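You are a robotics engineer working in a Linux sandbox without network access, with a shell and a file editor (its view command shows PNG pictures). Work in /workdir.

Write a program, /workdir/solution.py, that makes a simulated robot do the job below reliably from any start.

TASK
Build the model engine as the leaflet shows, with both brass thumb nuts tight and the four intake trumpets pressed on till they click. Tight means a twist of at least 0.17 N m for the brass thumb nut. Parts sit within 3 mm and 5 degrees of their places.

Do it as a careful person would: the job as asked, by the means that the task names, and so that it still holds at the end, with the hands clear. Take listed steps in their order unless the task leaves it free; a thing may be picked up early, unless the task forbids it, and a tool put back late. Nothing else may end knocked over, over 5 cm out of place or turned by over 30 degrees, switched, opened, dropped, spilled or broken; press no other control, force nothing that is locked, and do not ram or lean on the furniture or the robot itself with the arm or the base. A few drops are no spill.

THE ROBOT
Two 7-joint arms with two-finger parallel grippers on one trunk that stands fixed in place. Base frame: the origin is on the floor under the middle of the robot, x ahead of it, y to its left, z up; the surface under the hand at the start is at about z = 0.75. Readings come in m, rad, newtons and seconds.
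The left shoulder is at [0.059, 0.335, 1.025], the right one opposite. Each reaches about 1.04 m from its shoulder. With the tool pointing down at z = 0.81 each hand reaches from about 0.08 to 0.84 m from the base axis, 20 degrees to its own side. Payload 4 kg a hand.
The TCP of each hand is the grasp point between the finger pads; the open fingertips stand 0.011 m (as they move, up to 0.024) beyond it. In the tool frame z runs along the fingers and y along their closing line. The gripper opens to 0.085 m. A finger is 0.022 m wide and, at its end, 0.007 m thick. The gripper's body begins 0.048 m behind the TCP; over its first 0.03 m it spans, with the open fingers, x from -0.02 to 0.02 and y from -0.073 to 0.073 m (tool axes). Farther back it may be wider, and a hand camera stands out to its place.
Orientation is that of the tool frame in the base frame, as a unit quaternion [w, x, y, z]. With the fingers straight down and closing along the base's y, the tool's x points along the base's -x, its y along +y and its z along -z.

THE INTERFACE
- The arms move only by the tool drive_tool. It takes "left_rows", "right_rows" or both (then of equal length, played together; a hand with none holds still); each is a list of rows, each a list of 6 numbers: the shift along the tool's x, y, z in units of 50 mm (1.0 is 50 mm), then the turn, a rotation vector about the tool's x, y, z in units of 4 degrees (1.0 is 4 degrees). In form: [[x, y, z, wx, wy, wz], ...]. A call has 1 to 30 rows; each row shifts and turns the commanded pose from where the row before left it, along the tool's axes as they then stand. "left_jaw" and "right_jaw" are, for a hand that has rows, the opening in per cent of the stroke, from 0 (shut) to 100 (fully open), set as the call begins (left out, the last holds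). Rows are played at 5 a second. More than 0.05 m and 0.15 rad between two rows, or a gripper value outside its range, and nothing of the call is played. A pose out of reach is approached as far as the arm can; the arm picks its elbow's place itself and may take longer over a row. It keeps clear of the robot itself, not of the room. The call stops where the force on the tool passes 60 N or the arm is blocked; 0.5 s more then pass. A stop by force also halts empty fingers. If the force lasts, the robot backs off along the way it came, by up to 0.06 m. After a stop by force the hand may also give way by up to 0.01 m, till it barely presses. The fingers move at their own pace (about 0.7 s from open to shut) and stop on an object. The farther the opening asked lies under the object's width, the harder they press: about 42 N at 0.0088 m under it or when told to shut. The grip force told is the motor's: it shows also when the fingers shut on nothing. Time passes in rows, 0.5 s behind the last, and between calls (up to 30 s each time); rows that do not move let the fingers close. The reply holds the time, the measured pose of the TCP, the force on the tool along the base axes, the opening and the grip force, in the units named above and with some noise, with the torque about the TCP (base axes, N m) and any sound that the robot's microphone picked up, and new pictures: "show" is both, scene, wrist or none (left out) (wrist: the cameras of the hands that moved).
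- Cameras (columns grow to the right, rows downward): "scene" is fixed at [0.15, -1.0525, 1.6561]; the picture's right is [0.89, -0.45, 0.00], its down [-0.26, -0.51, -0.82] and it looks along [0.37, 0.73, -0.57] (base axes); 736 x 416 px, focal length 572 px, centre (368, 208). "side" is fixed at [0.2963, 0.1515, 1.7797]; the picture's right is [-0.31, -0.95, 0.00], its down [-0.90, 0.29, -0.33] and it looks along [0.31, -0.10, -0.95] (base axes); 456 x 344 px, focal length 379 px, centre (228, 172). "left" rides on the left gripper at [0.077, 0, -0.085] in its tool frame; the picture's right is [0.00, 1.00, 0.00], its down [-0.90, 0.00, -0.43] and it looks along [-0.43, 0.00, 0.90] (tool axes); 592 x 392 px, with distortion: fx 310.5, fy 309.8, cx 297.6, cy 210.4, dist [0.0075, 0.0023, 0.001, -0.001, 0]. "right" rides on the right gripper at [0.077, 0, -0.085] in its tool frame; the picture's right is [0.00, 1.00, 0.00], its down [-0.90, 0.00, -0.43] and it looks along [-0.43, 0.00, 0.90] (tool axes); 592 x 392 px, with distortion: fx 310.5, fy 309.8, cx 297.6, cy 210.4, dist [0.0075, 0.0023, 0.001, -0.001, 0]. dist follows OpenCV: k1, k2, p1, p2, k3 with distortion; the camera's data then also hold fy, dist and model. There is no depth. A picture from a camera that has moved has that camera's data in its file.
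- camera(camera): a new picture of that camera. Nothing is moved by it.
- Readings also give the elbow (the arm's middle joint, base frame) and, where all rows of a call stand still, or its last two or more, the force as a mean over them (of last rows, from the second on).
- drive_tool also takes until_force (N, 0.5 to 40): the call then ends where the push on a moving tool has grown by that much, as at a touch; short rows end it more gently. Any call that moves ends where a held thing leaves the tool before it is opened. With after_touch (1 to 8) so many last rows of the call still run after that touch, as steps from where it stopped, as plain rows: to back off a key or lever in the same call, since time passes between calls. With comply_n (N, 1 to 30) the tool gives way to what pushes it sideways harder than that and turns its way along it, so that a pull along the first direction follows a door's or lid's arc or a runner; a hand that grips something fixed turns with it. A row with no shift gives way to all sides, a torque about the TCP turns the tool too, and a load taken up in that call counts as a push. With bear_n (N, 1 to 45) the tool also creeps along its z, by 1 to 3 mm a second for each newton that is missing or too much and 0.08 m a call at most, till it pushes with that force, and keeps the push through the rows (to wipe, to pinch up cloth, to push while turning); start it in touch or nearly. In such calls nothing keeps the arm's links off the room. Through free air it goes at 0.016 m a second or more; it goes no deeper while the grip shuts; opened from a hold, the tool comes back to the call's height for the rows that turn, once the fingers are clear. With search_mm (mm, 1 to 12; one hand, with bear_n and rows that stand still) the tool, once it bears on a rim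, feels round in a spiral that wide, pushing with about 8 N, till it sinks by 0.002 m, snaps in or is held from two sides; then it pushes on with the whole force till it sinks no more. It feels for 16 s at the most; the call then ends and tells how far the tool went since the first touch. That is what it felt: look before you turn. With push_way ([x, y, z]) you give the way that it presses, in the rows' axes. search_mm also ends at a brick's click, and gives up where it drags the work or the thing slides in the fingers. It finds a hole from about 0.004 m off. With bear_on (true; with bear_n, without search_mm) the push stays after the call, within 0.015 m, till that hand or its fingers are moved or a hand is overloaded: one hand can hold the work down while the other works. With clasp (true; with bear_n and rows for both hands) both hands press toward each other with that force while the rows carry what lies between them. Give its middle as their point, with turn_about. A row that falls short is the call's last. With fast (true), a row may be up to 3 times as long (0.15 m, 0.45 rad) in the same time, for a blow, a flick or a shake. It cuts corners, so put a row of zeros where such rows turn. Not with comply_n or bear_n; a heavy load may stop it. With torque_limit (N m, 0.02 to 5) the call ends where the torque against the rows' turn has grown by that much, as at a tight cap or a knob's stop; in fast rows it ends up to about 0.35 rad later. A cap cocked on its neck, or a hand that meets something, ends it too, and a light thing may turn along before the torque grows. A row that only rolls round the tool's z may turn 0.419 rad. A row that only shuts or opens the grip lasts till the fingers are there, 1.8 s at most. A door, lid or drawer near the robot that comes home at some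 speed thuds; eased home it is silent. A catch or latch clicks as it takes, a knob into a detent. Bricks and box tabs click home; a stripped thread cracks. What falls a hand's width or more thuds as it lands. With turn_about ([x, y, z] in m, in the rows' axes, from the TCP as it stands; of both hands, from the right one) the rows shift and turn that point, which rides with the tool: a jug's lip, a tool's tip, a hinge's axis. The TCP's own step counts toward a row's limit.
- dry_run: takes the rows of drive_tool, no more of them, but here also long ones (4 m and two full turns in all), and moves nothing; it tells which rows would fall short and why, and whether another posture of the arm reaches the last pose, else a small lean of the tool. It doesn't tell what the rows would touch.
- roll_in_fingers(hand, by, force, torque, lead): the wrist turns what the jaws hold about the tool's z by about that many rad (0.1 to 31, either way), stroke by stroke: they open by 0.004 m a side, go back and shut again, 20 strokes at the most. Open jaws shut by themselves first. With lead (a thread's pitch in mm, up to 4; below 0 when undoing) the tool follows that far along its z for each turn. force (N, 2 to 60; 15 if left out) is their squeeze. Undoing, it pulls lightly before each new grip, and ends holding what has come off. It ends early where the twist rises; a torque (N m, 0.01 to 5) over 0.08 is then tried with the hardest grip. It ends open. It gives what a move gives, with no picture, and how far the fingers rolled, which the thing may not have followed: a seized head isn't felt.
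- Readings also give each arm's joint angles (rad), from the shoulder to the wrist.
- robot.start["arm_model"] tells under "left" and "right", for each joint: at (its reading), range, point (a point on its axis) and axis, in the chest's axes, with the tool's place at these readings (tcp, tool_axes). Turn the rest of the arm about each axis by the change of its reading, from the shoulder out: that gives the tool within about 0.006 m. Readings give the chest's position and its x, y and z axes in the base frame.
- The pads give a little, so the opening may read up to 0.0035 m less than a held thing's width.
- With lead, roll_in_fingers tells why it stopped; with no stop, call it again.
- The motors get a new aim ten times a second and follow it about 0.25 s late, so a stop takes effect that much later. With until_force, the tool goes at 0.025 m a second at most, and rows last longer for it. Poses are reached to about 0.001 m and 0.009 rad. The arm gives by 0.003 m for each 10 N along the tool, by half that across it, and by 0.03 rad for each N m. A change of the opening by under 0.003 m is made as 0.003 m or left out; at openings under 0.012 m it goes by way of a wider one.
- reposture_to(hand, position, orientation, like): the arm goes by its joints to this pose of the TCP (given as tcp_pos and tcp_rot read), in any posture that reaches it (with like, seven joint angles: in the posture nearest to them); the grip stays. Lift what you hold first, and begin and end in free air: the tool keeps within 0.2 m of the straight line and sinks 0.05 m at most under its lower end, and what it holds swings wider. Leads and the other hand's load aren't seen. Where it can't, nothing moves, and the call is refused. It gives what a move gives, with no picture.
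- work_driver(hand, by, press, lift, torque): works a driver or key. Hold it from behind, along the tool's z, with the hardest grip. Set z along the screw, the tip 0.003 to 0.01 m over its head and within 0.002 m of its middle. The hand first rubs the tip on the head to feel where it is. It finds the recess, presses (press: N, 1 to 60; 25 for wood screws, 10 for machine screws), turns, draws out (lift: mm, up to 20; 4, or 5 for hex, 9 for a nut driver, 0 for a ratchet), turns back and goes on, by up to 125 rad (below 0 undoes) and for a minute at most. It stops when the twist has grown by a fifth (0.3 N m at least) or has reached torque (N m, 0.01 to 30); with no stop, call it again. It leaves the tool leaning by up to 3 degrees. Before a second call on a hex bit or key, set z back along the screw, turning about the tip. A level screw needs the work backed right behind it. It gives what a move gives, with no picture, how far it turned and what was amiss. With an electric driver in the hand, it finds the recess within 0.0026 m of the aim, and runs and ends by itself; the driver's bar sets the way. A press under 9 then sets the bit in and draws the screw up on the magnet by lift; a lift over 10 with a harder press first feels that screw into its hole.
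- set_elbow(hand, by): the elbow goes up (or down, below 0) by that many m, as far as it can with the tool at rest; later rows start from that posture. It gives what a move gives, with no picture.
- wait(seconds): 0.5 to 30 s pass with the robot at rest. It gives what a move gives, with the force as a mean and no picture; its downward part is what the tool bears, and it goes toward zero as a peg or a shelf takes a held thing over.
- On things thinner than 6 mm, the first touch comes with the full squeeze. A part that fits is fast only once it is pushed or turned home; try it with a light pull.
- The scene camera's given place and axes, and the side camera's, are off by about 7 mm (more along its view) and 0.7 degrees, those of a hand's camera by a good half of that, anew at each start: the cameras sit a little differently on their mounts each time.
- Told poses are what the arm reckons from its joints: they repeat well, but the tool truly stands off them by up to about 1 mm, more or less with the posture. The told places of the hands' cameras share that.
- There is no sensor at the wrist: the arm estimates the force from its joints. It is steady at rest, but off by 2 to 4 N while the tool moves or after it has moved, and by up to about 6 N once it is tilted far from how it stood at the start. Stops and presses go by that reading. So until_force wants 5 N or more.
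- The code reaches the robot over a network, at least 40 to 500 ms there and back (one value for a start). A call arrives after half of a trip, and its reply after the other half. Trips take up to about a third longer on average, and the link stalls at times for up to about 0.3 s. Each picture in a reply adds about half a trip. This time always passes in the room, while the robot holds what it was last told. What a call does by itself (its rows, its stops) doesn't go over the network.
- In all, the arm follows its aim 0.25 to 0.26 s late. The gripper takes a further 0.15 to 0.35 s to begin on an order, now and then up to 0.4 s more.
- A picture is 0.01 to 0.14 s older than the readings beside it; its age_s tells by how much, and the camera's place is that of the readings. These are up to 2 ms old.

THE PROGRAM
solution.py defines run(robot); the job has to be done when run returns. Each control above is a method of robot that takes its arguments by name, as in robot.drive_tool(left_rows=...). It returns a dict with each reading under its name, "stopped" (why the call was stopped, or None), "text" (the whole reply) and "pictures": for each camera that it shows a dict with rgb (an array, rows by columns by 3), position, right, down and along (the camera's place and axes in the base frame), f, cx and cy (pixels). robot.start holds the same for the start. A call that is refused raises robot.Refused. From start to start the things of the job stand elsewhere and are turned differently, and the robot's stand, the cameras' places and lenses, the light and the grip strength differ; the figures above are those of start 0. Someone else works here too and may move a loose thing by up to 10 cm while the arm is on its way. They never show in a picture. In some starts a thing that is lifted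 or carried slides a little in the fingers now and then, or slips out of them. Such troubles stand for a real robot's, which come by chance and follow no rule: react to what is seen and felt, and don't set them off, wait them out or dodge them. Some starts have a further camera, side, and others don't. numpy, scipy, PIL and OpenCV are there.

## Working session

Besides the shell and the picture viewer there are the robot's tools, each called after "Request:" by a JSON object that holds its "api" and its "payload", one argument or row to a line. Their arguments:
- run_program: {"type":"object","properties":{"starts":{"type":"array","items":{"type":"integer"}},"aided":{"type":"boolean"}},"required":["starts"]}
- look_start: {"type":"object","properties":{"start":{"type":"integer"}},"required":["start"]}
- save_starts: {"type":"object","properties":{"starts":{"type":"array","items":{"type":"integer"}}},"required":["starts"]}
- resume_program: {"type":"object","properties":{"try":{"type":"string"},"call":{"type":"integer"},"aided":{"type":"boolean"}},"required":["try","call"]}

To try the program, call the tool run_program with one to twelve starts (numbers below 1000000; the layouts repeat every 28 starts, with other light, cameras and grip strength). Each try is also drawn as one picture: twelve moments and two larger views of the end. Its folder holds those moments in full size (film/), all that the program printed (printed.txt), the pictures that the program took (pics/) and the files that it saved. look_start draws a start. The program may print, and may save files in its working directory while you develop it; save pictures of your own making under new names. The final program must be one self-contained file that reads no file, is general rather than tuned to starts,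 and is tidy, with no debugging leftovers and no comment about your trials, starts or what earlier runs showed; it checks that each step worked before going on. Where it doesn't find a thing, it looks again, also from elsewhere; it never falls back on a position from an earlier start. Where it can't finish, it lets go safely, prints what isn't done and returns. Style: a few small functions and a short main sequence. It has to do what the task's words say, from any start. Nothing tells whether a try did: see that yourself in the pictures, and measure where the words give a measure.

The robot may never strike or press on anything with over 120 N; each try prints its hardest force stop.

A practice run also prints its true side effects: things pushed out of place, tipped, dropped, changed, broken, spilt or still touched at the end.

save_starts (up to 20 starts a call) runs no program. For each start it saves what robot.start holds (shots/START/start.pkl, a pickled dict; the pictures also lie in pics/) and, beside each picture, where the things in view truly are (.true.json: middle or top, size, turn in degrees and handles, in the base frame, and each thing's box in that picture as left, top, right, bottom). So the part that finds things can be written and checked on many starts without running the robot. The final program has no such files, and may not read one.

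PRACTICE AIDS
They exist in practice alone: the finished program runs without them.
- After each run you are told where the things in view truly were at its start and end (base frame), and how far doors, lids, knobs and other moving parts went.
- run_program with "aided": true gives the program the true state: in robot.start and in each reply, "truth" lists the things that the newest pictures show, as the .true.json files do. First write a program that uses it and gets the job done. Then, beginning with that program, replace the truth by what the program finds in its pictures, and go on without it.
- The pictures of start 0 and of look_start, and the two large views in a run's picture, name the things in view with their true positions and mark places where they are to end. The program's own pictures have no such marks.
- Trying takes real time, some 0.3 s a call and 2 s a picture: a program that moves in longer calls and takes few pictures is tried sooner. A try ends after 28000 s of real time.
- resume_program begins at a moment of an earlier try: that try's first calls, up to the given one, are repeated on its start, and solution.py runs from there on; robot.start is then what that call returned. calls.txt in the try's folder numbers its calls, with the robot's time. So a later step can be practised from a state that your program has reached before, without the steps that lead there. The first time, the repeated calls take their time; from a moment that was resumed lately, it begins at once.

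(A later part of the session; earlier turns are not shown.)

```bash
cd /workdir/dev; cat src/5_plan.py src/6_shop.py
```

```text
# ---------------------------------------------------------------- planning

REGRIP = 15  # the cost of putting a part down to take it anew


@dataclass(eq=False)
class Plan:
    """A way to take a part and bring it somewhere."""
    cost: float
    hand: Hand
    grip: Grip
    part: Part
    turn: np.ndarray  # from the part as it lies to the part as it is gripped
    goal: np.ndarray
    lie: Lie = None   # how it is put down, if the goal is not its seat

    @property
    def pick(self):
        return self.part.pose @ self.turn @ inv(self.grip.held)

    @property
    def place(self):
        return self.goal @ inv(self.grip.held)


def crowding(hand, tool, shape, cloud):
    """A cost for how near the hand comes to the cloud's points on its way down to this pose."""
    above, gap = backed(tool, 60), 99
    between = shifted(above, (hand.high(above) - above)[:3, 3] / 2)
    for pose in (tool, backed(tool, 20), above, between):
        points = moved(inv(pose), cloud)
        gap = shape.gap(points[(abs(points - (20, 0, -100)) < (100, 95, 145)).all(1)]).min(initial=gap)
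    return min(max(12 - gap, 0) ** 2 / 25, 20) + 20 * (gap < 1)


def effort(hand, tools, width, cloud, extra=0, tries=12):
    """The cost of coming down to the easiest of these poses, and which one that is."""
    shape, best = hand_shape(round(width)), (np.inf, 0)
    room = tools[:, 2, :3] @ shape.skin.T + tools[:, 2, 3:] - np.where(shape.skin[:, 2] > -40, 0.5, 10)
    costs = hand.strain(tools) + 0.3 * np.minimum(hand.strain(shifted(tools, 55 * Z)), 70) + extra
    costs[room.min(1) < TABLE] = np.inf
    for index in np.argsort(costs)[:tries]:
        if costs[index] < best[0] - 0.3:
            near = cloud[norm(cloud[:, :2] - tools[index, :2, 3], axis=1) < 240]
            best = min(best, (costs[index] + crowding(hand, tools[index], shape, near), index))
    return best


def short_of_seat(step, grip, seat):
    """How far above its seat a part is let go, so that the fingertips stay clear of the engine."""
    tips = moved(seat @ inv(grip.held), gripper_shape(round(grip.width)).skin)
    return max(0, step.level + 1.2 - tips[:, 2].min())


def ways_to_take(hands, part, cloud):
    """(cost, hand, grip, turn) for each hand and grip in which the part can be taken."""
    kind = part.kind
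    turns = np.array(kind.twins + [twin @ rock for twin in kind.twins for rock in kind.rocks])
    extra = 4 * (np.arange(len(turns)) >= len(kind.twins))
    for hand, grip in product(hands, kind.grips):
        cost, index = effort(hand, part.pose @ turns @ inv(grip.held), grip.opening, cloud, extra + grip.cost)
        if cost < np.inf:
            yield cost, hand, grip, turns[index]


def clear_places(kind, lie, cloud):
    """Free places, left, right and in the middle and at several yaws, to put a part down so."""
    tree, around = KDTree(cloud[:, :2]), np.array(list(product(range(-80, 81, 20), repeat=2)))
    for middle, yaw in product(((460, 0), (460, 200), (460, -200)), (0, 60, -60, 120, -120, 180)[:len(lie.yaws)]):
        pose = frame(*middle, TABLE, yaw) @ lie.pose
        room = tree.query(around[:, None] + moved(pose, kind.shape.skin[::5])[:, :2])[0].min(1)
        best = np.argmax(np.minimum(room, 75) - 0.1 * norm(around, axis=1))
        if room[best] > 15:
            yield shifted(pose, (*around[best], 0))


@dataclass(eq=False)
class Target:
    """Where a part may be brought: the seat, or a place on the table from which to take it anew."""
    goals: np.ndarray  # the part's poses there
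    put: callable      # for a hand and a grip, the cost from there on and the best of the goals
    lie: Lie = None


def transfers(takes, targets):
    """Plans that join each way of taking a part with each target, cheapest first."""
    plans = []
    for (cost, part, hand, grip, turn), target in product(takes, targets):
        more, index = target.put(hand, grip)
        if more < np.inf:
            plans.append(Plan(cost + more, hand, grip, part, turn, target.goals[index], target.lie))
    return sorted(plans, key=lambda plan: plan.cost)


# ---------------------------------------------------------------- the bench

SURVEY = ((430, 360, 0, 85), (430, 100, 0, 17), (560, 100, 0, 85),  # the left hand's x, y, tilt and opening
          (680, 100, 12, 47), (680, 360, 12, 85), (560, 360, 0, 17))
SWEEPS = (((0, 0), 0), ((-70, 110), 30), ((-70, -110), 30), ((-140, 0), 0))  # its offsets and turns
FOUND = 0.22  # the least match at which a part counts as seen


@dataclass
class Perch:
    """A part that is put on the engine but not yet known to be home. Poses are in the crankcase's frame."""
    hand: Hand
    seat: np.ndarray
    tool: np.ndarray  # where the hand lets go of it
    is_fast: bool


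class Bench:
    """The two hands, and what is known of the engine and of the parts on the table."""

    def __init__(self, robot):
        self.robot = robot
        self.hands = [Hand(robot, "left"), Hand(robot, "right")]
        self.todo = list(STEPS)
        self.built = Kind("engine", crankcase(), turned(frame(), 3))  # as far as it stands
        self.engine, self.loose, self.clutter = None, [], np.zeros((0, 3))
        self.is_known = False                # whether these still hold
        self.first = None                    # the first views that showed every part, and the things in them
        self.perch, self.botched = None, []  # the last are the tool's poses at picks that failed

    def sweep(self, offset=(0, 0), yaw=0):
        """Pictures of the whole bench, taken with both hands side by side."""
        views = []
        for x, y, tilt, opening in SURVEY:
            routes = [hand.route(frame(x + offset[0], y + offset[1] - 230 * (1 + hand.side), CRUISE - 5, pitch=-tilt)
                                 @ frame(yaw=-yaw * hand.side) @ DOWN) for hand in self.hands]
            count = max(map(len, routes)) + 1
            for first in range(0, count, 30):
                order = {"show": "wrist"} if first + 30 >= count else {}
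                for hand, route in zip(self.hands, routes):
                    poses = (route + route[-1:] * count)[first:min(count, first + 30)]
                    order |= hand.order(poses, None if hand.part else opening)
                reply = self.robot.drive_tool(**order)
                for hand in self.hands:
                    hand.note(reply)
            for hand in self.hands:
                hand.aim = hand.pose
                if hand.part:
                    hand.view.blockers.append((hand.part.kind.shape, hand.view.tool @ hand.grip.held))
                views.append(hand.view)
        return views

    def calibrate(self, views):
        own = [[view for view in views if view.hand is hand] for hand in self.hands]
        for hand, its in zip(self.hands, own):
            hand.wood = np.median([view.hue[::4, ::4] for view in its], axis=(0, 1, 2))
            find_mount(hand, its)
        case = candidates({self.built: 1}, PlanView(views, BENCH))[0][1]
        for some in (*own, views):
            pose = fit(self.built.shape, case.pose, some)
            calibrate(some, self.built.shape, frame(*pose[:2, 3], TABLE, heading(pose[:3, 0])))

    def doubt(self, part, found):
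        """What speaks against a find: a camshaft in mid-air, or a look-alike that the first views showed there."""
        doubt = 0.15 * (part.kind is CAMSHAFT and part.floats(found))
        if self.first and all(apart(part.pose, pose) > 25 for _, pose in self.first[1]):
            doubt += np.clip(match(part.shape, part.pose, *self.first), 0, 1 if part.lie.fallen else 0.2)
        return doubt

    def locate(self, views):
        """Finds the engine and the loose parts in the views, the large ones first."""
        wanted = Counter([self.built, REST] + [step.kind for step in self.todo])
        wanted -= Counter(hand.part.kind for hand in self.hands if hand.part)
        found, shapes = [], []
        for kinds in ((self.built, BLOCK, COVER), (HEAD,), (CRANKSHAFT,), (REST,), (CAMSHAFT, TRUMPET, LINER, NUT)):
            plan = PlanView(views, BENCH, list(shapes))
            rated = candidates({kind: wanted[kind] for kind in kinds if wanted[kind]}, plan, self.loose, bool(self.first))
            rated = [(score - self.doubt(part, found), part) for score, part in rated if score > FOUND]
            for score, part in sorted(rated, key=lambda entry: -entry[0]):
                if wanted[part.kind] and score > FOUND and part.is_clear_of(found):
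                    found.append(part)
                    shapes.append((part.kind.shape, part.pose))
                    wanted[part.kind] -= 1
        if not self.first and set(+wanted) <= {REST}:
            self.first = list(views), shapes
        self.is_known = not wanted[self.built]
        self.engine = next((part for part in found if part.kind is self.built), self.engine)
        self.loose = [part for part in found if part.kind is not self.built]
        self.clutter = PlanView(views, BENCH, shapes).clutter()

    def survey(self, sweeps=1):
        """Looks over the bench so many times, and more often while the next step lacks something."""
        views = []
        for count, (offset, yaw) in enumerate(SWEEPS, 1):
            for hand in self.hands:
                hand.withdraw()
            views += self.sweep(offset, yaw)
            if self.hands[0].mount is MOUNT:
                self.calibrate(views)
            if count >= sweeps:
                self.locate(views)
                if self.is_known and (self.perch or self.parts(self.todo[0].kind)):
                    return
        raise Trouble(f"the {(self.todo[0].kind if self.is_known else self.built).name} is nowhere in sight")

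    def parts(self, kind):
        """The part in hand, or else the loose ones of this kind."""
        return [hand.part for hand in self.hands if hand.part] or [part for part in self.loose if part.kind is kind]

    def has_all(self, kind):
        return len(self.parts(kind)) >= sum(step.kind is kind for step in self.todo)

    def things(self, but=()):
        return [(part.kind.shape, part.pose) for part in [self.engine, *self.loose] if part not in but]

    def cloud(self, but=()):
        return np.vstack([self.clutter] + [moved(pose, shape.skin) for shape, pose in self.things(but)])

    def takes(self, parts):
        """(cost, part, hand, grip, turn) for the ways to have one of these parts in hand."""
        ways = [(0, hand.part, hand, hand.grip, None) for hand in self.hands if hand.part in parts]
        for part in [] if ways else parts:
            for cost, hand, grip, turn in ways_to_take(self.hands, part, self.cloud([part])):
                pick = part.pose @ turn @ inv(grip.held)
                cost += sum(max(0, 12 - norm(as_step(inv(botched) @ pick)) / 2) for botched in self.botched)
                ways.append((cost, part, hand, grip, turn))
        return ways

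    def snag(self, part):
        """The shafts' rest, if the part is a crankshaft that lies askew with a post of it between its webs."""
        for rest in self.loose:
            if rest.kind is REST and part.kind is CRANKSHAFT:
                off = moved(inv(part.pose) @ rest.pose, REST.shape.skin)
                if ((abs(off[:, 0]) < 53) & (norm(off[:, 1:], axis=1) < 13)).any():
                    return rest

    def seating(self, step):
        """The step's seat as a target."""
        seats, cloud = frame(*step.seat) @ step.kind.twins, self.cloud(self.parts(step.kind))

        @lru_cache(None)
        def put(hand, grip):
            tools = self.engine.pose @ shifted(seats, short_of_seat(step, grip, seats[0]) * Z) @ inv(grip.held)
            return effort(hand, tools, grip.width + 6, cloud) if grip.final else (np.inf, 0)

        return Target(self.engine.pose @ seats, put)

    def stagings(self, kind, lie, onward):
        """The best few targets at which to put a part down so, for its way to one of the onward targets."""
        cloud, rated = self.cloud(), []
        for part in (Part(kind, lie, place) for place in clear_places(kind, lie, cloud)):
            if kind is self.todo[0].kind or not self.hemmed_in(part):
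                rated += transfers(self.takes([part]), onward)[:1]

        def target(plan):
            goals = plan.part.pose @ kind.twins
            return Target(goals, lru_cache(None)(lambda hand, grip: effort(
                hand, goals @ inv(grip.held), grip.opening, cloud, plan.cost + REGRIP)), lie)

        return [target(plan) for plan in sorted(rated, key=lambda plan: plan.cost)[:8]]

    def hemmed_in(self, part):
        """Whether the engine, as it grows, will stand in the way of the hand that takes this part."""
        if part.kind is REST or apart(part.pose, self.engine.pose) > 170:
            return False
        grown, cloud, then = self.built.shape, self.cloud([part]), part
        for step in takewhile(lambda step: step.kind is not part.kind, self.todo):
            grown = grown.joined(step.kind.shape, step.seat)
        if part.kind is CAMSHAFT and part.pose[2, 3] < TABLE + 17:  # off its rest, it may yet roll nearer
            x, y = part.pose[:2, 3] + (self.engine.pose - part.pose)[:2, 3] * 20 / apart(part.pose, self.engine.pose)
            then = replace(part, pose=frame(x, y, TABLE, heading(part.pose[:3, 0])) @ part.kind.lies[0].pose)
        now, later = (min((way[0] for way in ways_to_take(self.hands, *case)), default=99)
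                      for case in ((part, cloud), (then, np.r_[cloud, moved(self.engine.pose, grown.skin)])))
        return later > now + 8

    def plans(self, parts):
        """Plans, cheapest first, that bring one of these parts of a kind nearer to its seat."""
        step = next(step for step in self.todo if step.kind is parts[0].kind)
        takes, targets, is_due = self.takes(parts), [self.seating(step)], step is self.todo[0]
        for count, lie in enumerate(step.kind.lies[:2 if step.kind in (TRUMPET, LINER) else 1]):
            if not is_due or all(plan.cost > (REGRIP + 6) * count + 18 for plan in transfers(takes, targets)):
                targets += self.stagings(step.kind, lie, targets)
        return transfers(takes, targets if is_due else targets[1:])

    def other(self, hand):
        return self.hands[hand is self.hands[0]]

    def choose(self, step):
        """The cheapest plan that the arm can follow; the other hand is parked for it.
        Parts that the engine would hem in are moved away before it grows."""
        groups = [self.parts(step.kind)]
        if step.kind is BLOCK and not any(hand.part for hand in self.hands):
            groups[:0] = [[part] for part in self.loose if self.hemmed_in(part)]
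        for plan in (plan for parts in groups if parts for plan in self.plans(parts)[:20]):
            hand = plan.hand
            self.other(hand).park()
            fetch = [] if hand.part else [hand.high(plan.pick), backed(plan.pick, 55), plan.pick, hand.high(plan.pick)]
            if hand.can_follow(hand.high(hand.pose), *fetch, hand.high(plan.place), plan.place):
                return plan
        raise Trouble(f"the {step.kind.name} is out of reach")

    def spot(self, part, view):
        """Finds a part on the table anew in a close view, and returns how much that changed its pose."""
        before, others = part.pose, self.things([part])
        (x, y), reach = before[:2, 3], 25 + abs(part.shape.skin).max()
        plan = PlanView([view], (x - reach, x + reach, y - reach, y + reach), others)
        as_before = shifted(before, (-x, -y, -TABLE)), range(-12, 13, 2) if len(part.lie.yaws) > 1 else [0]
        guesses = [(0.1, part.lie, pose) for pose in [before] + plan.search(part.shape, *as_before, 3)]
        for lie in (lie for lie in part.kind.lies if part.lie.fallen or not lie.fallen):
            guesses += [(0, lie, pose) for pose in plan.search(lie.fallen or part.kind.shape, lie.pose, lie.yaws, 2)]
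        found = []
        for lead, lie, guess in guesses:
            shape = lie.fallen or part.kind.shape
            pose = fit(shape, guess, [view], ON_TABLE, others, np.eye(4), (5, 3, 2, 2))
            score = max(match(shape, pose, [view], others), likeness(shape, pose, [view], others) - 0.2)
            found += [(score + lead, lie, pose)] * bool(score > FOUND + shape.bonus / 2)
        if not found:
            raise Trouble(f"the {part.kind.name} is not where it was")
        _, part.lie, part.pose = max(found, key=lambda entry: entry[0])
        return norm(as_step(inv(before) @ part.pose))

    def tool_at(self, hand, seat, height):
        """The tool's pose with the part in hand over its seat, at this height."""
        return self.engine.pose @ shifted(seat, (height - seat[2, 3]) * Z) @ inv(hand.grip.held)

    def check_held(self, view):
        """Refits the part in hand, which may have slid or swung in the fingers."""
        hand, shape = view.hand, view.hand.part.kind.shape
        slides = [frame(z=z) for z in (0, 5, 10, -5)]
        slides += [slide for by in both(1) for slide in (frame(6 * by), frame(pitch=8 * by), frame(roll=10 * by))]
        guesses = [view.tool @ slide @ hand.grip.held for slide in slides]
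        score, pose = best_fit(shape, guesses, [view], (0.7, 0.5, 2, 1, 2, 0.5), axes=view.tool)
        if score > 0.22:
            hand.grip = replace(hand.grip, held=inv(view.tool) @ pose)
        view.blockers.append((shape, view.tool @ hand.grip.held))

    def check_engine(self, views, others=()):
        pose = fit(self.built.shape, self.engine.pose, views, (5, 5, 0.7, 0.1, 0.1, 2), others)
        if likeness(self.built.shape, pose, views, others) < 0.15:
            raise Trouble("the engine is not where it was")
        self.engine.pose = pose

    def check(self, views):
        self.check_held(views[-1])
        self.check_engine(views)

    def misfit(self, step):
        """How far off its seat the perched part shows, in tolerances: infinite if it does not show there."""
        shape, seat, views = step.kind.shape, self.perch.seat, [self.perch.hand.view]
        self.check_engine(views, [(shape, self.engine.pose @ seat)])
        guesses = [self.engine.pose @ shifted(seat, up * Z) for up in (0, 5, 10)]
        others = [(self.built.shape, shifted(self.engine.pose, -2 * Z))]
        score, pose = best_fit(shape, guesses, views, (1, 1, 6, 1, 2, 1), others, self.engine.pose)
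        off = abs(as_step(inv(self.engine.pose @ seat) @ pose)) / (3, 3, 3.5, 9, 5, 5)
        return off.max() if score > 0.33 - 0.35 * shape.bonus else np.inf

    def count_done(self, step):
        self.built.shape = self.built.shape.joined(step.kind.shape, step.seat)
        self.todo.remove(step)
        self.perch = None
```

```bash
cd /workdir/dev; cat src/7_work.py; cat log.py; cat sv2.py; cat build.py; cat ed.py; cat rec.py
```

```text
# ---------------------------------------------------------------- the work

PROUD = {NUT: 6.4, TRUMPET: 2}  # how far above its seat a part rests before it is turned or pressed home
TIGHT, TIGHT_ENOUGH = 0.27, 0.19  # N m: the twist asked for, and the least at which the fingers may slip


def rock_free(bench, hand, rest):
    """Levels the crankshaft in hand and rocks it as it rises, to shed its rest. Puts both back if they stick."""
    shaft = hand.aim @ hand.grip.held
    yaw, _, roll = Rotation.from_matrix(shaft[:3, :3]).as_euler("ZYX", degrees=True)
    for height in (14, 14, 14, 14, 30, 30, 30, 30):
        swings = [frame(*shaft[:3, 3] + height * Z, yaw, 0, roll + by) for by in (0, 14, -14, 14, -14, 0)]
        hand.go(*swings @ inv(hand.grip.held))
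    hand.rise(25, look=True)
    bench.check_held(hand.view)
    hung = hand.view.tool @ hand.grip.held @ ROLLS @ inv(shaft) @ rest.pose
    standing, hanging = (best_fit(REST.shape, poses, [hand.view], (3,) * 6)[0] for poses in ([rest.pose], hung))
    if hanging > standing + 0.15:
        set_down(bench, hand, hand.part.pose, hand.part.lie)
        raise Trouble("the crankshaft is jammed on its rest")


def come_down(bench, hand, tool, kind):
    """Lowers the open fingers round a part. For the thin camshaft they feel for the table; where one of
    them lands on the plate of the shafts' rest, they close in and roll the shaft aside, off the plate's edge."""
    deeper = 5 * (kind is CAMSHAFT)
    tool = backed(tool, -deeper)
    hand.settle(backed(tool, 35), 1.5)
    left = hand.lower(tool[2, 3], way=upward(tool))
    away = -1 if any((inv(tool) @ rest.pose)[1, 3] > 0 for rest in bench.parts(REST)) else 1
    for by in (0, 4, 4, -12, -4):
        if deeper and 1 < left - deeper < 6:
            tool = tool @ frame(y=by * away)
            hand.ease()
            hand.drive([backed(tool, left + 1)], 14)
            left = hand.lower(tool[2, 3], way=upward(tool))
    if left > deeper + 4:
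        raise Trouble(f"the hand met something on its way to the {kind.name}")
    hand.ease()
    hand.settle(backed(tool, left * (left > 1.5)), 0.8)


def take(bench, plan):
    """Picks the plan's part up, unless it has moved so far that it needs another plan."""
    hand, part, width = plan.hand, plan.part, plan.grip.width
    hand.travel(backed(plan.pick, 55), opening=plan.grip.opening, look=True)
    if bench.spot(part, hand.view) > 8:
        return
    come_down(bench, hand, plan.pick, part.kind)
    held = inv(hand.pose) @ plan.pick @ plan.grip.held
    held[1, 3] = plan.grip.held[1, 3]
    hand.jaws(width - 12)
    if abs(hand.width - width) > 4:
        hand.jaws(max(hand.width, width) + plan.grip.spare)
        raise Trouble(f"the fingers did not find the {part.kind.name}")
    hand.part, hand.grip, part.pose = part, replace(plan.grip, held=held), part.pose @ plan.turn
    bench.loose.remove(part)
    if bench.snag(part):
        rock_free(bench, hand, bench.snag(part))
    hand.rise(55)


def let_go(hand, spare=None):
    """Opens the fingers, lifts the hand off and takes a picture of what it leaves."""
    hand.ease()
    hand.part = None
    hand.jaws(hand.grip.width + (spare or hand.grip.spare))
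    hand.rise(60, look=True)


def set_down(bench, hand, goal, lie):
    """Puts the part in hand down on the table, by feel."""
    part = hand.part
    hand.carry(shifted(goal, 35 * Z) @ inv(hand.grip.held), bench.engine.pose, look=True)
    bench.check_held(hand.view)
    tool = goal @ inv(hand.grip.held)
    hand.settle(shifted(tool, 25 * Z), 1.5)
    if hand.lower(tool[2, 3] - 2, 6) > 10:
        raise Trouble(f"the {part.kind.name} met something as it was put down")
    part.lie, part.pose = lie, max(goal @ part.kind.twins, key=lambda pose: pose[2, :3] @ lie.pose[2, :3])
    bench.loose.append(part)
    let_go(hand)


def line_up(bench, hand, step, seat):
    """Brings the part in hand just over its seat, looking at it and at the engine on the way."""
    clear = OVER_STUDS + 6 - step.kind.shape.skin[:, 2].min()
    hover = bench.tool_at(hand, seat, clear)
    hand.carry(min((hover @ frame(y=y) for y in both(step.aside)), key=hand.strain), bench.engine.pose, look=True)
    views = [hand.view]
    bench.check(views)
    hand.settle(bench.tool_at(hand, seat, clear), 1)
    if hand.lower(bench.tool_at(hand, seat, step.entry)[2, 3]) > 2.5:
        set_down(bench, hand, hand.part.pose, hand.part.lie)
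        raise Trouble(f"the {step.kind.name} met something on its way down")
    return views


def sink(hand, height, force):
    """Lowers the part in hand for as long as it yields; returns how far above the TCP's height it ends."""
    left = np.inf
    for _ in range(4):
        before, left = left, hand.lower(height, force)
        hand.ease()
        if left < 5 or left > before - 1:
            break
    return left


def feed(bench, hand, step, seat, views):
    """Lowers the part into its seat, or as near to it as the fingers can go."""
    drop = short_of_seat(step, hand.grip, seat)
    goal, beyond = seat[2, 3] + drop + PROUD.get(step.kind, 0), 0 if drop else 3
    for offset in ((0, 0), *step.nudges):
        hand.drive([hand.aim], look=True)
        bench.check(views + [hand.view])
        hand.settle(bench.tool_at(hand, shifted(seat, (*offset, 0)), step.entry))
        left = sink(hand, bench.tool_at(hand, seat, goal - beyond)[2, 3], step.force) - beyond
        if left < 3:
            return
        hand.drive(hand.line((step.entry - goal - left) * Z, 8), until_force=12)
    hand.grip = replace(hand.grip, final=False)
    raise Trouble(f"the {step.kind.name} does not go into its seat")


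def press(bench, perch):
    """Bears down on the perched part with the fingertips, till it clicks or the push is firm."""
    hand, tool = perch.hand, bench.engine.pose @ perch.tool
    hand.go(backed(tool, 45), opening=hand.grip.width - 10)
    hand.settle(backed(tool, 45), 0.8)
    hand.clicked = False
    hand.lower(tool[2, 3], 8, upward(tool))
    for _ in range(10):
        if hand.clicked or hand.push > 36 or hand.pose[2, 3] < tool[2, 3] - 3:
            break
        hand.drive(hand.line(-3.5 * Z, 2))
    perch.is_fast |= hand.clicked or hand.push > 36
    hand.ease()
    hand.rise(30)
    hand.go(backed(tool, 60), opening=hand.grip.opening, look=True)


def tighten(bench, perch):
    """Runs the perched nut down its thread and tightens it."""
    hand, axis = perch.hand, frame(*(bench.engine.pose @ perch.tool)[:3, 3])
    tool = axis @ frame(yaw=hand.bearing(axis) + hand.side * np.mean(ROLL)) @ DOWN
    hand.go(backed(tool, 45), opening=hand.grip.opening)
    come_down(bench, hand, tool, NUT)
    for _ in range(4):
        hand.note(bench.robot.roll_in_fingers(hand=hand.name, by=20, lead=1.0, torque=TIGHT))
        hand.aim = hand.pose
        if hand.reply["stopped"]:
            break
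    why = hand.reply["stopped"] or ""
    twists = [float(twist) for twist in re.findall(r"about ([\d.]+) N m", why)]
    perch.is_fast = "rose to the torque" in why or max(twists, default=0) >= TIGHT_ENOUGH
    let_go(hand)


def look_over(bench, turn):
    """Takes a picture of the perched part, with the hand turned so."""
    hand, tool = bench.perch.hand, bench.engine.pose @ bench.perch.tool
    bench.other(hand).park()
    hand.travel(backed(tool, 60) @ frame(yaw=turn), opening=hand.grip.opening, look=True)


def secure(bench, step):
    """Drives the perched part home. The step is done once it is fast and a picture shows it in its seat."""
    perch = bench.perch
    for turn in (0, 15, -15):
        if turn:
            look_over(bench, turn)
        misfit = bench.misfit(step)
        if misfit == np.inf and bench.has_all(step.kind):
            bench.perch = None
            return
        if misfit > 1 or not perch.is_fast:
            (tighten if step.kind is NUT else press)(bench, perch)
            misfit = bench.misfit(step)
        if misfit <= 1 and perch.is_fast:
            return bench.count_done(step)
    raise Trouble(f"the {step.kind.name} is not home in its seat")


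def advance(bench, step):
    """Brings a part one move nearer to its seat."""
    plan = bench.choose(step)
    hand, seat = plan.hand, inv(bench.engine.pose) @ plan.goal
    if not hand.part:
        bench.botched.append(plan.pick)
        take(bench, plan)
        bench.botched.pop()
    if not hand.part:
        return
    if plan.lie:
        return set_down(bench, hand, plan.goal, plan.lie)
    up = short_of_seat(step, plan.grip, seat) + PROUD.get(step.kind, 0)
    bench.perch = Perch(hand, seat, shifted(seat, up * Z) @ inv(plan.grip.held), step.kind not in PROUD)
    hand.clicked = False
    feed(bench, hand, step, seat, line_up(bench, hand, step, seat))
    bench.perch.is_fast |= step.kind is TRUMPET and hand.clicked
    let_go(hand, 7)


def complete(bench, step):
    """Works at a step till it is done, with a fresh look after each trouble; returns whether it is."""
    troubles = 0
    for _ in range(30):
        try:
            if not bench.is_known or not (bench.perch or bench.parts(step.kind)):
                bench.survey(min(1 + troubles // 2, 3))
                if bench.perch:
                    look_over(bench, 0)
            (secure if bench.perch else advance)(bench, step)
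        except (Trouble, bench.robot.Refused) as trouble:
            print(f"Trouble: {trouble}")
            bench.is_known, troubles = False, troubles + 1
            if bench.perch and bench.perch.hand.part:
                bench.perch = None
        if step not in bench.todo or troubles > 5:
            break
    return step not in bench.todo


def clear_away(bench):
    """Puts back what a hand still holds, and takes both hands off the work."""
    for hand in sorted(bench.hands, key=lambda hand: hand.part is not None):
        with suppress(Trouble, bench.robot.Refused):
            hand.withdraw()
            if hand.part:
                set_down(bench, hand, hand.part.pose, hand.part.lie)
            hand.park()


def run(robot):
    bench = Bench(robot)
    for step in STEPS:
        if not complete(bench, step):
            break
    clear_away(bench)
    print("Not done: " + ", ".join(step.kind.name for step in bench.todo) if bench.todo else "The engine is built.")
"""dev logging around the program's functions; use: E=load(); watch(E); E.run(robot)"""
import sys,time,pickle,types,numpy as np,shutil
from rec import *
np.set_printoptions(precision=1,suppress=True,linewidth=220,floatmode='fixed')
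def load(f='/workdir/dev/engine.py'):
    E=types.ModuleType('engine'); sys.modules['engine']=E; s=open(f).read(); open('engine_used.py','w').write(s); exec(compile(s,'engine_used.py','exec'),vars(E)); return E
def A(v): return '['+' '.join('%.1f'%x for x in np.ravel(v))+']'
def watch(E,robot,n=0):
    R=Rec(robot,n); G=types.SimpleNamespace(b=None,lik=[],mat=[],R=R)
    LOG=open('log.txt','w')
    def say(*a): print('%4d %4.0f'%(R.n,R.last['t']),*a,flush=True,file=LOG)
    E.print=lambda *a:say('PRINT',*a)
    def hook(k,kw,r):
        t=r['text']
        if k=='dry_run':
            if 'fall short' in t: say('   dry:',t[t.index('fall short')+11:][:110])
            return
        extra=[l for l in t.split('\n') if not l.startswith(('t:','left_','right_','chest','left joints','right joints','stopped in row','picture'))and l.strip()]
        if extra or (r['stopped'] and 'as much as was asked' not in r['stopped']): say('   TEXT:',str(r['stopped'])[:120],'|',' / '.join(extra)[:260])
    R.hook=hook
    def wrap(o,name,before=None,after=None):
        f=getattr(o,name)
        def g(*a,**k):
            t=time.process_time(); G.lik.clear(); s=before(*a,**k) if before else None
            try: r=f(*a,**k)
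            except E.Trouble as e:
                say('   !!',name,e,A(100*np.array(G.lik[-4:])),A(100*np.array(G.mat[-1:]))); raise
            if after: after(s,r,time.process_time()-t,*a,**k)
            return r
        setattr(o,name,g)
    for nm,L in (('likeness',G.lik),('match',G.mat)):
        def mk(f,L):
            def g(*a,**k): r=f(*a,**k); L.append(r); del L[:-8]; return r
            return g
        setattr(E,nm,mk(getattr(E,nm),L))
    def cp(b,name=''):
        pickle.dump(state(b,E),open('state_%d.pkl'%R.n,'wb'))
    G.cp=cp; G.say=say
    inv,st=np.linalg.inv,E.as_step
    pc=lambda L:'/'.join('%d'%(100*x) for x in L)
    wrap(E.Bench,'locate',after=lambda s,r,t,b,v:(say('LOCATE %.0fs'%t,'engine',b.engine and A(np.r_[b.engine.pose[:2,3],E.heading(b.engine.pose[:3,0])]),dict(E.Counter(p.kind.name[-5:] for p in b.loose))),cp(b)))
    def ch(s,p,t,b,step):
        tilt=lambda T:np.degrees(np.arccos(min(1,-T[2,2])))
        say('PLAN',p.part.kind.name,p.hand.name[0],'cost %.0f'%p.cost,'held' if p.hand.part else 'from %s tilt %.0f'%(A(p.part.pose[:3,3]-(0,0,750)),tilt(p.pick)),'-> '+('stage%d %s'%(p.part.kind.lies.index(p.lie),A(p.goal[:2,3])) if p.lie else 'seat'),'tilt %.0f'%tilt(p.place),'%.1fs'%t,'J56',A(np.degrees(p.hand.joints[4:6])))
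    wrap(E.Bench,'choose',before=lambda b,step:cp(b),after=ch)
    wrap(E.Bench,'spot',before=lambda b,p,v:p.pose,after=lambda s,r,t,b,p,v:say('  spot',pc(G.lik),'m',pc(G.mat[-1:]),A(st(inv(s)@p.pose))))
    wrap(E,'take',after=lambda s,r,t,b,p:p.hand.part and say('  took w %.1f'%p.hand.width))
    wrap(E.Bench,'check_held',before=lambda b,v:v.hand.grip.held,after=lambda s,r,t,b,v:say('  held',pc(G.lik),A(np.r_[(v.hand.grip.held-s)[:3,3],st(v.hand.grip.held@inv(s))[3:]]),'w %.1f'%v.hand.width))
    wrap(E.Bench,'check_engine',before=lambda b,*a:b.engine.pose,after=lambda s,r,t,b,*a:say('  eng',pc(G.lik),A(st(inv(s)@b.engine.pose)[[0,1,2,5]])))
    def low(s,r,t,h,*a,**k):
        b=G.b; w=A((inv(b.engine.pose)@h.pose@h.grip.held)[:3,3]) if h.part and b.engine else ''
        if h.part or r>1.5: say('  lower left %.1f'%r,w,'F',A(h.reply[h.name+'_wrist_force']),'STOP' if h.reply['stopped'] else '')
    wrap(E.Hand,'lower',after=low)
    bf=E.best_fit
    def bf2(*a,**k): G.bf=bf(*a,**k); return G.bf
    E.best_fit=bf2
    wrap(E.Bench,'misfit',after=lambda s,r,t,b,step:say('  SEATED' if r<=1 else '  NOT SEATED','%.1f'%r,step.kind.name,pc(G.lik[-3:]),A(st(inv(b.engine.pose@b.perch.seat)@G.bf[1]))))
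    wrap(E,'press',after=lambda s,r,t,b,p:say('  pressed',p.is_fast))
    wrap(E,'tighten',after=lambda s,r,t,b,p:say('  tightened',p.is_fast))
    wrap(E,'secure',before=lambda b,*a:cp(b))
    wrap(E,'feed',before=lambda b,*a:cp(b))
    init=E.Bench.__init__
    def ini(b,robot): init(b,robot); G.b=b
    E.Bench.__init__=ini
    return G
def resumed(E,robot,run,n):
    G=watch(E,robot,n); b=E.Bench(G.R); restore(b,pickle.load(open('/workdir/runs/%s/state_%d.pkl'%(run,n),'rb')),E); return G,b
"""first surveys of all recorded runs: for run,b,V,T in surveys2(part,of)"""
from ov import *
import json,ov
def layout_truth(k):
    T={}
    for f in glob.glob('/workdir/shots/%d/pics/*.true.json'%k):
        D=json.load(open(f)); D=D if isinstance(D,list) else D.get('things',D)
        for t in D: T[t['name'],tuple(np.round(t['centre'],3))]=t
    return list(T.values())
def first_calls(d):
    out=[]
    with open(d+'/calls.pkl','rb') as f:
        while len(out)<14:
            try: out.append(pickle.load(f))
            except EOFError: break
    return out
def surveys2(part=0,of=1,sel=None):
    seen=set(); runs=[]
    for d in sorted(glob.glob('/workdir/runs/0[2-9]*_start*'),reverse=True):
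        k=int(d.split('start')[1].split('_')[0])
        if k in seen or not os.path.exists(d+'/calls.pkl') or first_calls(d)[0][0]: continue
        seen.add(k); runs.append((k,d))
    for k,d in sorted(runs)[part::of]:
        if sel and k not in sel: continue
        C=first_calls(d); b=Bench(FR(unpack(C[0][3]))); V=[]
        for c in [c for c in C[1:] if len(c[3].get('pictures',{}))==2][:6]:
            for h in b.hands: h.note(unpack(c[3])); V.append(h.view)
        if len(V)<12: continue
        f='/workdir/dev/cache/s2_%d.pkl'%k
        if not os.path.exists(f):
            b.calibrate(V); b.locate(V); pickle.dump(state(b,E),open(f,'wb'))
        restore(b,pickle.load(open(f,'rb')),E)
        yield k,b,V,layout_truth(k%28)
if __name__=='__main__':
    for k,b,V,T in surveys2(int(sys.argv[1]),2):
        found=[b.engine]+b.loose; out={}; line='%d(%d)'%(k,k%28)
        for kinds,before in (((BLOCK,COVER),()),((HEAD,),(BLOCK,COVER)),((CRANKSHAFT,),(BLOCK,COVER,HEAD)),((CAMSHAFT,TRUMPET,LINER,NUT),(BLOCK,COVER,HEAD,CRANKSHAFT,REST))):
            P=PlanView(V,BENCH,[(p.kind.shape,p.pose) for p in found if p.kind in before or p.kind is b.built and before])
            for K in kinds:
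                n=sum(s.kind is K for s in STEPS); C=[(s,K.lies.index(p.lie),p.pose,norm(terr(K,p.pose,T)[0]),terr(K,p.pose,T)[1]) for s,p in candidates({K:n+1},P)]; out[K.name]=C
                good={}
                for s,l,pose,d,a in C:
                    if d<7 and abs(a)<15: key=tuple(terr(K,pose,T)[2]['centre']); good[key]=max(good.get(key,0),s)
                line+=' %s %2.0f/%2.0f'%(K.name[-5:] if K is not CRANKSHAFT else 'crank',100*min(good.values()) if len(good)==n else -1,100*max([s for s,l,pose,d,a in C if d>60]+[0]))
        pickle.dump(out,open('/workdir/dev/cache/c2_%d.pkl'%k,'wb')); print(line,'rest' if any(p.kind is REST for p in found) else '',flush=True)
import glob,os
_s=''.join(open(f).read() for f in sorted(glob.glob('/workdir/dev/src/*.py')))
if not os.path.exists('/workdir/dev/engine.py') or open('/workdir/dev/engine.py').read()!=_s:
    open('/tmp/engine%d.py'%os.getpid(),'w').write(_s); import shutil; shutil.copy('/tmp/engine%d.py'%os.getpid(),'/workdir/dev/engine.tmp%d'%os.getpid()); os.replace('/workdir/dev/engine.tmp%d'%os.getpid(),'/workdir/dev/engine.py')
class Ed:
    def __init__(s,f): s.f=f if '/' in f else '/workdir/dev/src/'+f; s.s=open(s.f).read()
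    def rep(s,a,b,n=1):
        assert s.s.count(a)==n or (n==0 and a in s.s),(s.s.count(a),a)
        s.s=s.s.replace(a,b); return s
    def between(s,a,b,new):
        i=s.s.index(a); j=s.s.index(b,i+1) if b else len(s.s)
        s.s=s.s[:i]+new+s.s[j:]; return s
    def save(s): open(s.f,'w').write(s.s)
"""dev recorder: wraps the robot, keeps every call and reply (pictures as png)"""
import pickle,cv2,numpy as np,time
def pack(r):
    r=dict(r); r['pictures']={k:{**p,'rgb':cv2.imencode('.png',p['rgb'],[cv2.IMWRITE_PNG_COMPRESSION,1])[1].tobytes()} for k,p in (r.get('pictures') or {}).items() if k in('left','right')}; return r
def unpack(r):
    r=dict(r); r['pictures']={k:{**p,'rgb':cv2.imdecode(np.frombuffer(p['rgb'],np.uint8),1)} for k,p in r['pictures'].items()}; return r
class Rec:
    def __init__(s,robot,n=0):
        s.r=robot; s.start=robot.start; s.Refused=robot.Refused; s.n=n; s.f=open('calls.pkl','wb'); pickle.dump((n,'start',{},pack(robot.start)),s.f); s.last=robot.start; s.truth={}; s.hook=None
    def __getattr__(s,k):
        def call(**kw):
            r=getattr(s.r,k)(**kw); s.n+=1; pickle.dump((s.n,k,kw,pack(r)),s.f); s.f.flush()
            if k!='dry_run': s.last=r
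            if r.get('truth'): s.truth=r['truth']
            if s.hook: s.hook(k,kw,r)
            return r
        return call
def read(d):
    out=[]
    with open(d+'/calls.pkl','rb') as f:
        while True:
            try: out.append(pickle.load(f))
            except (EOFError,pickle.UnpicklingError): return out
def state(b,E):
    P=lambda p:p and (p.kind.name,p.pose,p.kind.lies.index(p.lie))
    return dict(v=2,perch=b.perch and (b.hands.index(b.perch.hand),b.perch.seat,b.perch.tool,b.perch.is_fast),todo=[E.STEPS.index(s) for s in b.todo],engine=P(b.engine),loose=[P(p) for p in b.loose],clutter=b.clutter.astype(np.float32),
      hands=[dict(mount=h.mount,wood=h.wood,skew=h.skew,aim=h.aim,grip=h.grip and (h.grip.held,h.grip.width,h.grip.final,h.grip.cost,h.grip.spare),part=P(h.part)) for h in b.hands])
def restore(b,S,E):
    K={s.kind.name:s.kind for s in E.STEPS}; K['crankcase']=K['engine']=b.built; K[E.REST.name]=E.REST
    def P(p):
        if not p: return None
        k=K[p[0]]; return E.Part(k,k.lies[p[2]] if 'v' in S else k.lies[int(p[0]=='intake trumpet' and p[1][2,2]<.5)],p[1])
    b.todo=[E.STEPS[i] for i in S.get('todo',range(9,15))]; b.built.shape=E.crankcase()
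    for s in E.STEPS:
        if s not in b.todo: b.built.shape=b.built.shape.joined(s.kind.shape,s.seat)
    b.engine=P(S['engine']); b.loose=[P(p) for p in S['loose']]; b.clutter=S['clutter']; b.is_known=True
    b.perch=S.get('perch') and E.Perch(b.hands[S['perch'][0]],*S['perch'][1:])
    for h,d in zip(b.hands,S['hands']):
        vars(h).update(d); h.part=P(d['part']); h.grip=d.get('grip') and E.Grip(*d['grip']); h.note({**b.robot.start,'pictures':{}})
```

```bash
cd /workdir/dev; cat t_c1.py; cat ov.py; ls cache | head -100 | tr '\n' ' '
```

```text
from sv2 import *
out=[]
for k,b,V,T in surveys2(int(sys.argv[1]),2):
    C=pickle.load(open('cache/c2_%d.pkl'%k,'rb')); others=[(p.kind.shape,p.pose) for p in [b.engine]+b.loose if p.kind in (b.built,BLOCK,COVER,HEAD)]
    L=C['crankshaft']; S=CRANKSHAFT.shape
    for tag,c in [('T',c) for c in L if c[3]<7 and abs(c[4])<15][:1]+[('F',c) for c in L if c[3]>60][:3]+[('N',c) for c in L if c[3]<60 and not(c[3]<7 and abs(c[4])<15)][:1]:
        pose=c[2]; g=[]
        for idx in (slice(0,16,2),slice(1,16,2),slice(16,19),slice(19,22)):
            s=Shape(); s.probes=S.probes[idx]; g.append(np.concatenate([v.miscolour(s,pose,others) for v in V]+[[]]).mean())
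        out.append((k,tag,c[0],likeness(S,pose,V,others),*g))
    if k in (30,45,51,62):
        for c in C['intake trumpet'][:8]: print(k,'%.2f'%c[0],c[1],c[2][:2,3].round(),'d %.1f a %.0f'%c[3:])
pickle.dump(out,open('cache/c1_%s.pkl'%sys.argv[1],'wb'))
"""offline: bench and view at a recorded call"""
from tv import *
from rec import *
class FR:
    def __init__(s,start): s.start=start
_C={}
def calls(run):
    d=glob.glob('/workdir/runs/%s*'%run)[0]
    if d not in _C: _C.clear(); _C[d]={c[0]:c for c in read(d)}
    return d,_C[d]
def bench_at(run,n,state=None):
    d,C=calls(run); ns=sorted(int(f.split('_')[-1][:-4]) for f in glob.glob(d+'/state_*.pkl'))
    k=state or max([m for m in ns if m<=n] or ns[:1]); r=unpack(C[n][3]); b=Bench(FR(r)); restore(b,pickle.load(open(d+'/state_%d.pkl'%k,'rb')),E)
    for h in b.hands: h.view=None; h.note(r)
    return b,([h.view for h in b.hands if h.view]+[None])[0]
def truth(run,n,name): return [t for t in calls(run)[1][n][3].get('truth',[]) if name in t['name']]
def sweep_at(run,n):
    """bench (state at LOCATE call n) and the views of the sweep that ended there"""
    d,C=calls(run); b,_=bench_at(run,n,n); V=[]
    for k in [k for k in sorted(C) if 0<k<=n and len(C[k][3].get('pictures',{}))==2][-6:]:
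        r=unpack(C[k][3])
        for h in b.hands: h.note(r); V.append(h.view)
    T={}
    for k in sorted(C):
        if k<=n:
            for t in C[k][3].get('truth',[]) if k>n-12 else []: T[t['name'],tuple(np.round(t['centre'],2))]=t
    return b,V,list(T.values())
c1_0.pkl c1_1.pkl c2_28.pkl c2_29.pkl c2_30.pkl c2_31.pkl c2_32.pkl c2_33.pkl c2_34.pkl c2_35.pkl c2_36.pkl c2_37.pkl c2_38.pkl c2_39.pkl c2_40.pkl c2_41.pkl c2_42.pkl c2_43.pkl c2_44.pkl c2_45.pkl c2_46.pkl c2_47.pkl c2_48.pkl c2_49.pkl c2_50.pkl c2_51.pkl c2_52.pkl c2_53.pkl c2_54.pkl c2_55.pkl c2_59.pkl c2_62.pkl c2_72.pkl c2_73.pkl c2_74.pkl c2_75.pkl c2_76.pkl c2_77.pkl c2_80.pkl c2_81.pkl c2_82.pkl c2_83.pkl f44.pkl f46.pkl f47.pkl f49.pkl f52.pkl f53.pkl f54.pkl f55.pkl rests.pkl s2_28.pkl s2_29.pkl s2_30.pkl s2_31.pkl s2_32.pkl s2_33.pkl s2_34.pkl s2_35.pkl s2_36.pkl s2_37.pkl s2_38.pkl s2_39.pkl s2_40.pkl s2_41.pkl s2_42.pkl s2_43.pkl s2_44.pkl s2_45.pkl s2_46.pkl s2_47.pkl s2_48.pkl s2_49.pkl s2_50.pkl s2_51.pkl s2_52.pkl s2_53.pkl s2_54.pkl s2_55.pkl s2_59.pkl s2_62.pkl s2_72.pkl s2_73.pkl s2_74.pkl s2_75.pkl s2_76.pkl s2_77.pkl s2_80.pkl s2_81.pkl s2_82.pkl s2_83.pkl sv0.pkl sv1.pkl sv10.pkl sv11.pkl sv12.pkl sv13.pkl sv14.pkl sv15.pkl sv16.pkl 
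```

```bash
cd /workdir; grep -h -A1 "PLAN crankshaft" runs/03[0-3]*/log.txt runs/02[2-4]*/log.txt | grep spot | cut -c1-110 | head -60; grep -h "SEATED.*crankshaft" runs/0[2-3]*/log.txt | cut -c1-110 | head -50
```

```text
  11   52   spot 30/30/16/16/29/29/29/29 m 46 [-0.6 -0.3 -0.0 0.0 0.0 -0.1]
  11   54   spot 48/48/7/7/58/58/13/13 m 41 [-0.9 1.8 0.2 0.0 0.0 -0.0]
  11   51   spot 20/20/48/48/56/56/24/24 m 52 [-2.6 -0.6 -0.2 0.0 -0.0 -0.2]
  11   54   spot 14/14/23/23/47/47/5/5 m 27 [-0.4 1.1 -0.0 0.0 -0.0 -0.3]
  11   54   spot 17/17/40/40/55/55/12/12 m 28 [-0.1 -0.3 0.1 0.0 0.0 0.2]
  11   52   spot 20/20/48/48/56/56/25/25 m 41 [0.2 -0.8 0.1 0.0 0.0 -0.1]
  12   61   spot 35/35/18/18/37/37/16/16 m 37 [-0.3 -0.7 0.4 -0.0 -0.0 0.1]
  31  133   spot 4/4/6/6/2/2/3/3 m 28 [75.1 -1.1 13.4 2.0 0.1 173.2]
  33  137    !! spot the crankshaft is not where it was [4.2 4.2 14.5 14.5] [27.9]
  53  212   spot 11/11/3/3/10/10/10/10 m 36 [72.9 2.9 12.4 2.5 0.2 171.4]
  55  216    !! spot the crankshaft is not where it was [13.1 13.1 8.8 8.8] [33.2]
  75  292    !! spot the crankshaft is not where it was [0.1 0.1 11.4 11.4] [36.8]
 103  378    !! spot the crankshaft is not where it was [6.2 6.2 7.5 7.5] [24.8]
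 131  460    !! spot the crankshaft is not where it was [2.0 2.0 9.4 9.4] [31.4]
  12   61   spot 42/42/16/16/50/50/27/27 m 45 [-0.1 -1.3 0.1 0.0 0.0 -0.0]
  11   25   spot 46/46/18/18/57/57/12/12 m 29 [-0.6 -0.9 -0.2 -0.0 -0.0 -0.7]
  12   26   spot 10/10/17/17/13/13/5/5 m 37 [-60.1 -1.9 5.8 0.0 -1.7 0.2]
  14   32    !! spot the crankshaft is not where it was [9.6 9.6 4.3 4.3] [24.5]
  27   98   spot 6/6/9/9/18/18/7/7 m 32 [-38.9 1.0 0.7 0.0 0.0 0.6]
  29  103    !! spot the crankshaft is not where it was [15.4 15.4 12.3 12.3] [26.3]
  49  186   spot 3/3/11/11/13/13/16/16 m 41 [-3.3 -2.1 3.7 -6.3 -0.0 -179.3]
  52  198    !! spot the crankshaft is not where it was [11.1 11.1 11.5 11.5] [37.5]
  72  273   spot 51/51/8/8/62/62/13/13 m 31 [-0.1 -0.7 -0.3 0.0 0.0 0.2]
  11   26   spot 33/33/11/11/32/32/33/33 m 40 [0.6 -0.4 0.1 -0.0 0.0 -0.1]
  12   33   spot 46/46/17/17/53/53/15/15 m 45 [-0.3 0.4 0.0 0.0 0.0 0.1]
  11   54   spot 58/58 m 98 [-0.1 -1.4 0.1 -0.0 0.4 0.3]
  23   77   spot 59/59 m 64 [1.0 -0.6 1.3 0.0 0.5 0.3]
  28   83   spot 14/14 m 33 [-4.4 3.0 -0.6 -0.0 4.7 2.0]
  24   86   spot 52/52 m 92 [-0.1 -0.7 0.1 -0.0 0.4 -0.0]
  11   51   spot 50/50/13/13/61/61/19/19 m 51 [0.2 -1.0 -0.2 0.0 0.0 -0.1]
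  11   52   spot 10/10/43/43/50/50/16/16 m 36 [-0.7 0.2 0.1 -0.0 0.0 -0.1]
  12   63   spot 44/44/28/28/56/56/21/21 m 33 [-0.8 0.6 0.2 -0.0 0.0 -0.1]
  11   54   spot 21/21/12/12/57/57/12/12 m 35 [-1.9 -0.7 0.3 -0.0 0.0 0.1]
  27   84   spot 46/46/7/7/55/55/13/13 m 22 [0.1 -13.7 0.1 0.0 0.0 0.6]
  29   90   spot 46/46/10/10/60/60/23/23 m 45 [0.2 -0.0 0.0 0.0 0.0 0.1]
  11   57   spot 28/28/46/46/56/56/13/13 m 34 [-0.9 -0.1 0.1 0.0 0.0 -0.1]
  12   61   spot 46/46/17/17/39/39/20/20 m 39 [-0.0 -1.2 -0.0 -0.0 -0.0 -0.1]
  12   62   spot 10/10/12/12/17/17/10/10 m 31 [-0.7 -1.3 0.3 0.0 0.0 0.7]
  26  120   spot 19/19/5/5/2/2/-3/-3 m 26 [0.3 -0.0 0.1 0.0 -0.0 0.1]
  49  197   spot 7/7/8/8/18/18/8/8 m 38 [0.6 -2.5 0.0 0.1 0.0 2.2]
  11   54   spot 14/14/5/5/24/24/10/10 m 40 [0.3 -0.5 -0.1 0.0 0.0 -0.1]
  11   58   spot 16/16/18/18/54/54/15/15 m 41 [-0.5 0.2 -0.0 0.0 -0.0 -0.1]
  14   60   spot 29/29/28/28/50/50/25/25 m 39 [-1.0 -1.2 0.0 0.0 0.0 0.2]
  11   54   spot 28/28/47/47/2/2/11/11 m 40 [-0.5 -0.2 0.0 -0.0 -0.0 -0.1]
  50  208   spot 23/23/20/20/18/18/25/25 m 41 [2.8 0.7 0.0 -0.0 0.0 -0.7]
  97  385   spot 30/30/18/18/9/9/10/10 m 31 [-0.2 0.2 0.0 -0.0 0.0 -0.1]
 147  564   spot 37/37/9/9/8/8/6/6 m 30 [-0.2 1.7 0.2 0.0 0.0 -0.5]
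 205  766   spot 30/30/12/12/12/12/1/1 m 25 [-0.2 -0.6 0.2 0.0 0.0 -0.1]
  26   79   SEATED crankshaft 58/58/55 [-0.4 -0.3 1.6 -0.0 -0.5 0.0]
  45  135   SEATED crankshaft 55/55/54 [0.5 -0.6 1.5 -0.0 0.8 -0.1]
  52  143   SEATED crankshaft 50/49/37 [-0.1 0.2 1.9 0.0 -0.7 0.0]
  39  108   SEATED crankshaft 46/46/33 [0.7 0.5 0.7 0.0 -0.1 0.1]
  25   72   SEATED 0.3 crankshaft 59/59/27 [-0.9 -0.3 0.1 -0.0 0.2 -0.0]
  23   73   SEATED 0.4 crankshaft 50/50/24 [0.2 0.2 1.3 0.0 -0.4 -0.0]
  28   87   SEATED 0.3 crankshaft 56/56/54 [-0.9 0.1 1.0 0.0 -0.5 0.2]
  24   80   SEATED 0.3 crankshaft 55/55/40 [-0.8 -0.0 1.0 0.0 -0.4 0.2]
  46  120   SEATED 0.1 crankshaft 57/57/25 [0.4 -0.3 0.5 -0.0 -0.1 -0.1]
  28   90   SEATED 0.2 crankshaft 53/53/28 [-0.2 -0.0 0.9 -0.0 -0.3 -0.1]
  68  225   SEATED 0.2 crankshaft 62/62/27 [-0.3 -0.3 0.8 -0.0 0.5 0.1]
  37  127   SEATED 0.3 crankshaft 54/54/22 [-0.1 0.0 1.0 0.0 0.5 -0.1]
  23   85   SEATED 0.1 crankshaft 53/52/27 [-0.0 0.0 0.4 -0.0 -0.0 -0.2]
  29   86   SEATED 0.3 crankshaft 48/48/35 [0.3 -0.0 1.1 0.0 -0.2 0.0]
  48  204   NOT SEATED inf crankshaft 11/10/8 [-0.2 0.7 3.1 -0.0 0.0 -0.2]
  95  381   NOT SEATED inf crankshaft -2/2/1 [0.1 -0.1 1.8 -0.0 0.3 0.3]
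 144  554   NOT SEATED inf crankshaft 3/2/2 [-0.4 0.0 3.6 -0.0 0.0 -0.2]
 202  757   NOT SEATED inf crankshaft 5/9/15 [0.6 0.8 2.6 0.0 1.3 -0.3]
  29   78   SEATED 0.3 crankshaft 54/29/23 [-0.8 -0.5 0.6 0.0 0.2 0.0]
  30   84   SEATED 0.4 crankshaft 52/28/27 [1.3 0.3 -0.7 0.0 0.1 0.0]
  27   76   SEATED 0.1 crankshaft 53/53/28 [0.3 0.0 0.1 -0.0 -0.1 -0.1]
  24   79   SEATED 0.4 crankshaft 46/47/32 [0.4 -0.1 1.3 0.0 -0.7 -0.2]
  30   82   SEATED 0.1 crankshaft 52/52/27 [0.2 -0.2 0.3 -0.0 0.0 -0.1]
  27   75   SEATED 0.1 crankshaft 53/53/27 [0.1 -0.3 0.4 -0.0 0.0 -0.1]
  28  124   NOT SEATED inf crankshaft 13/15/20 [0.4 0.9 1.3 0.0 0.2 0.3]
  27   87   SEATED 0.3 crankshaft 47/48/25 [-0.1 0.0 1.0 0.0 0.4 -0.0]
  27   59   SEATED 0.2 crankshaft 50/50/52 [-0.7 -0.5 0.6 -0.0 -0.1 -0.0]
  89  304   SEATED 0.0 crankshaft 54/55/24 [-0.1 -0.1 0.0 0.0 0.1 -0.2]
  26   58   SEATED 0.2 crankshaft 53/53/23 [0.4 -0.2 0.8 0.0 0.5 -0.1]
  25   66   SEATED 0.5 crankshaft 58/58/23 [0.0 0.4 1.7 -0.0 -1.0 0.0]
```

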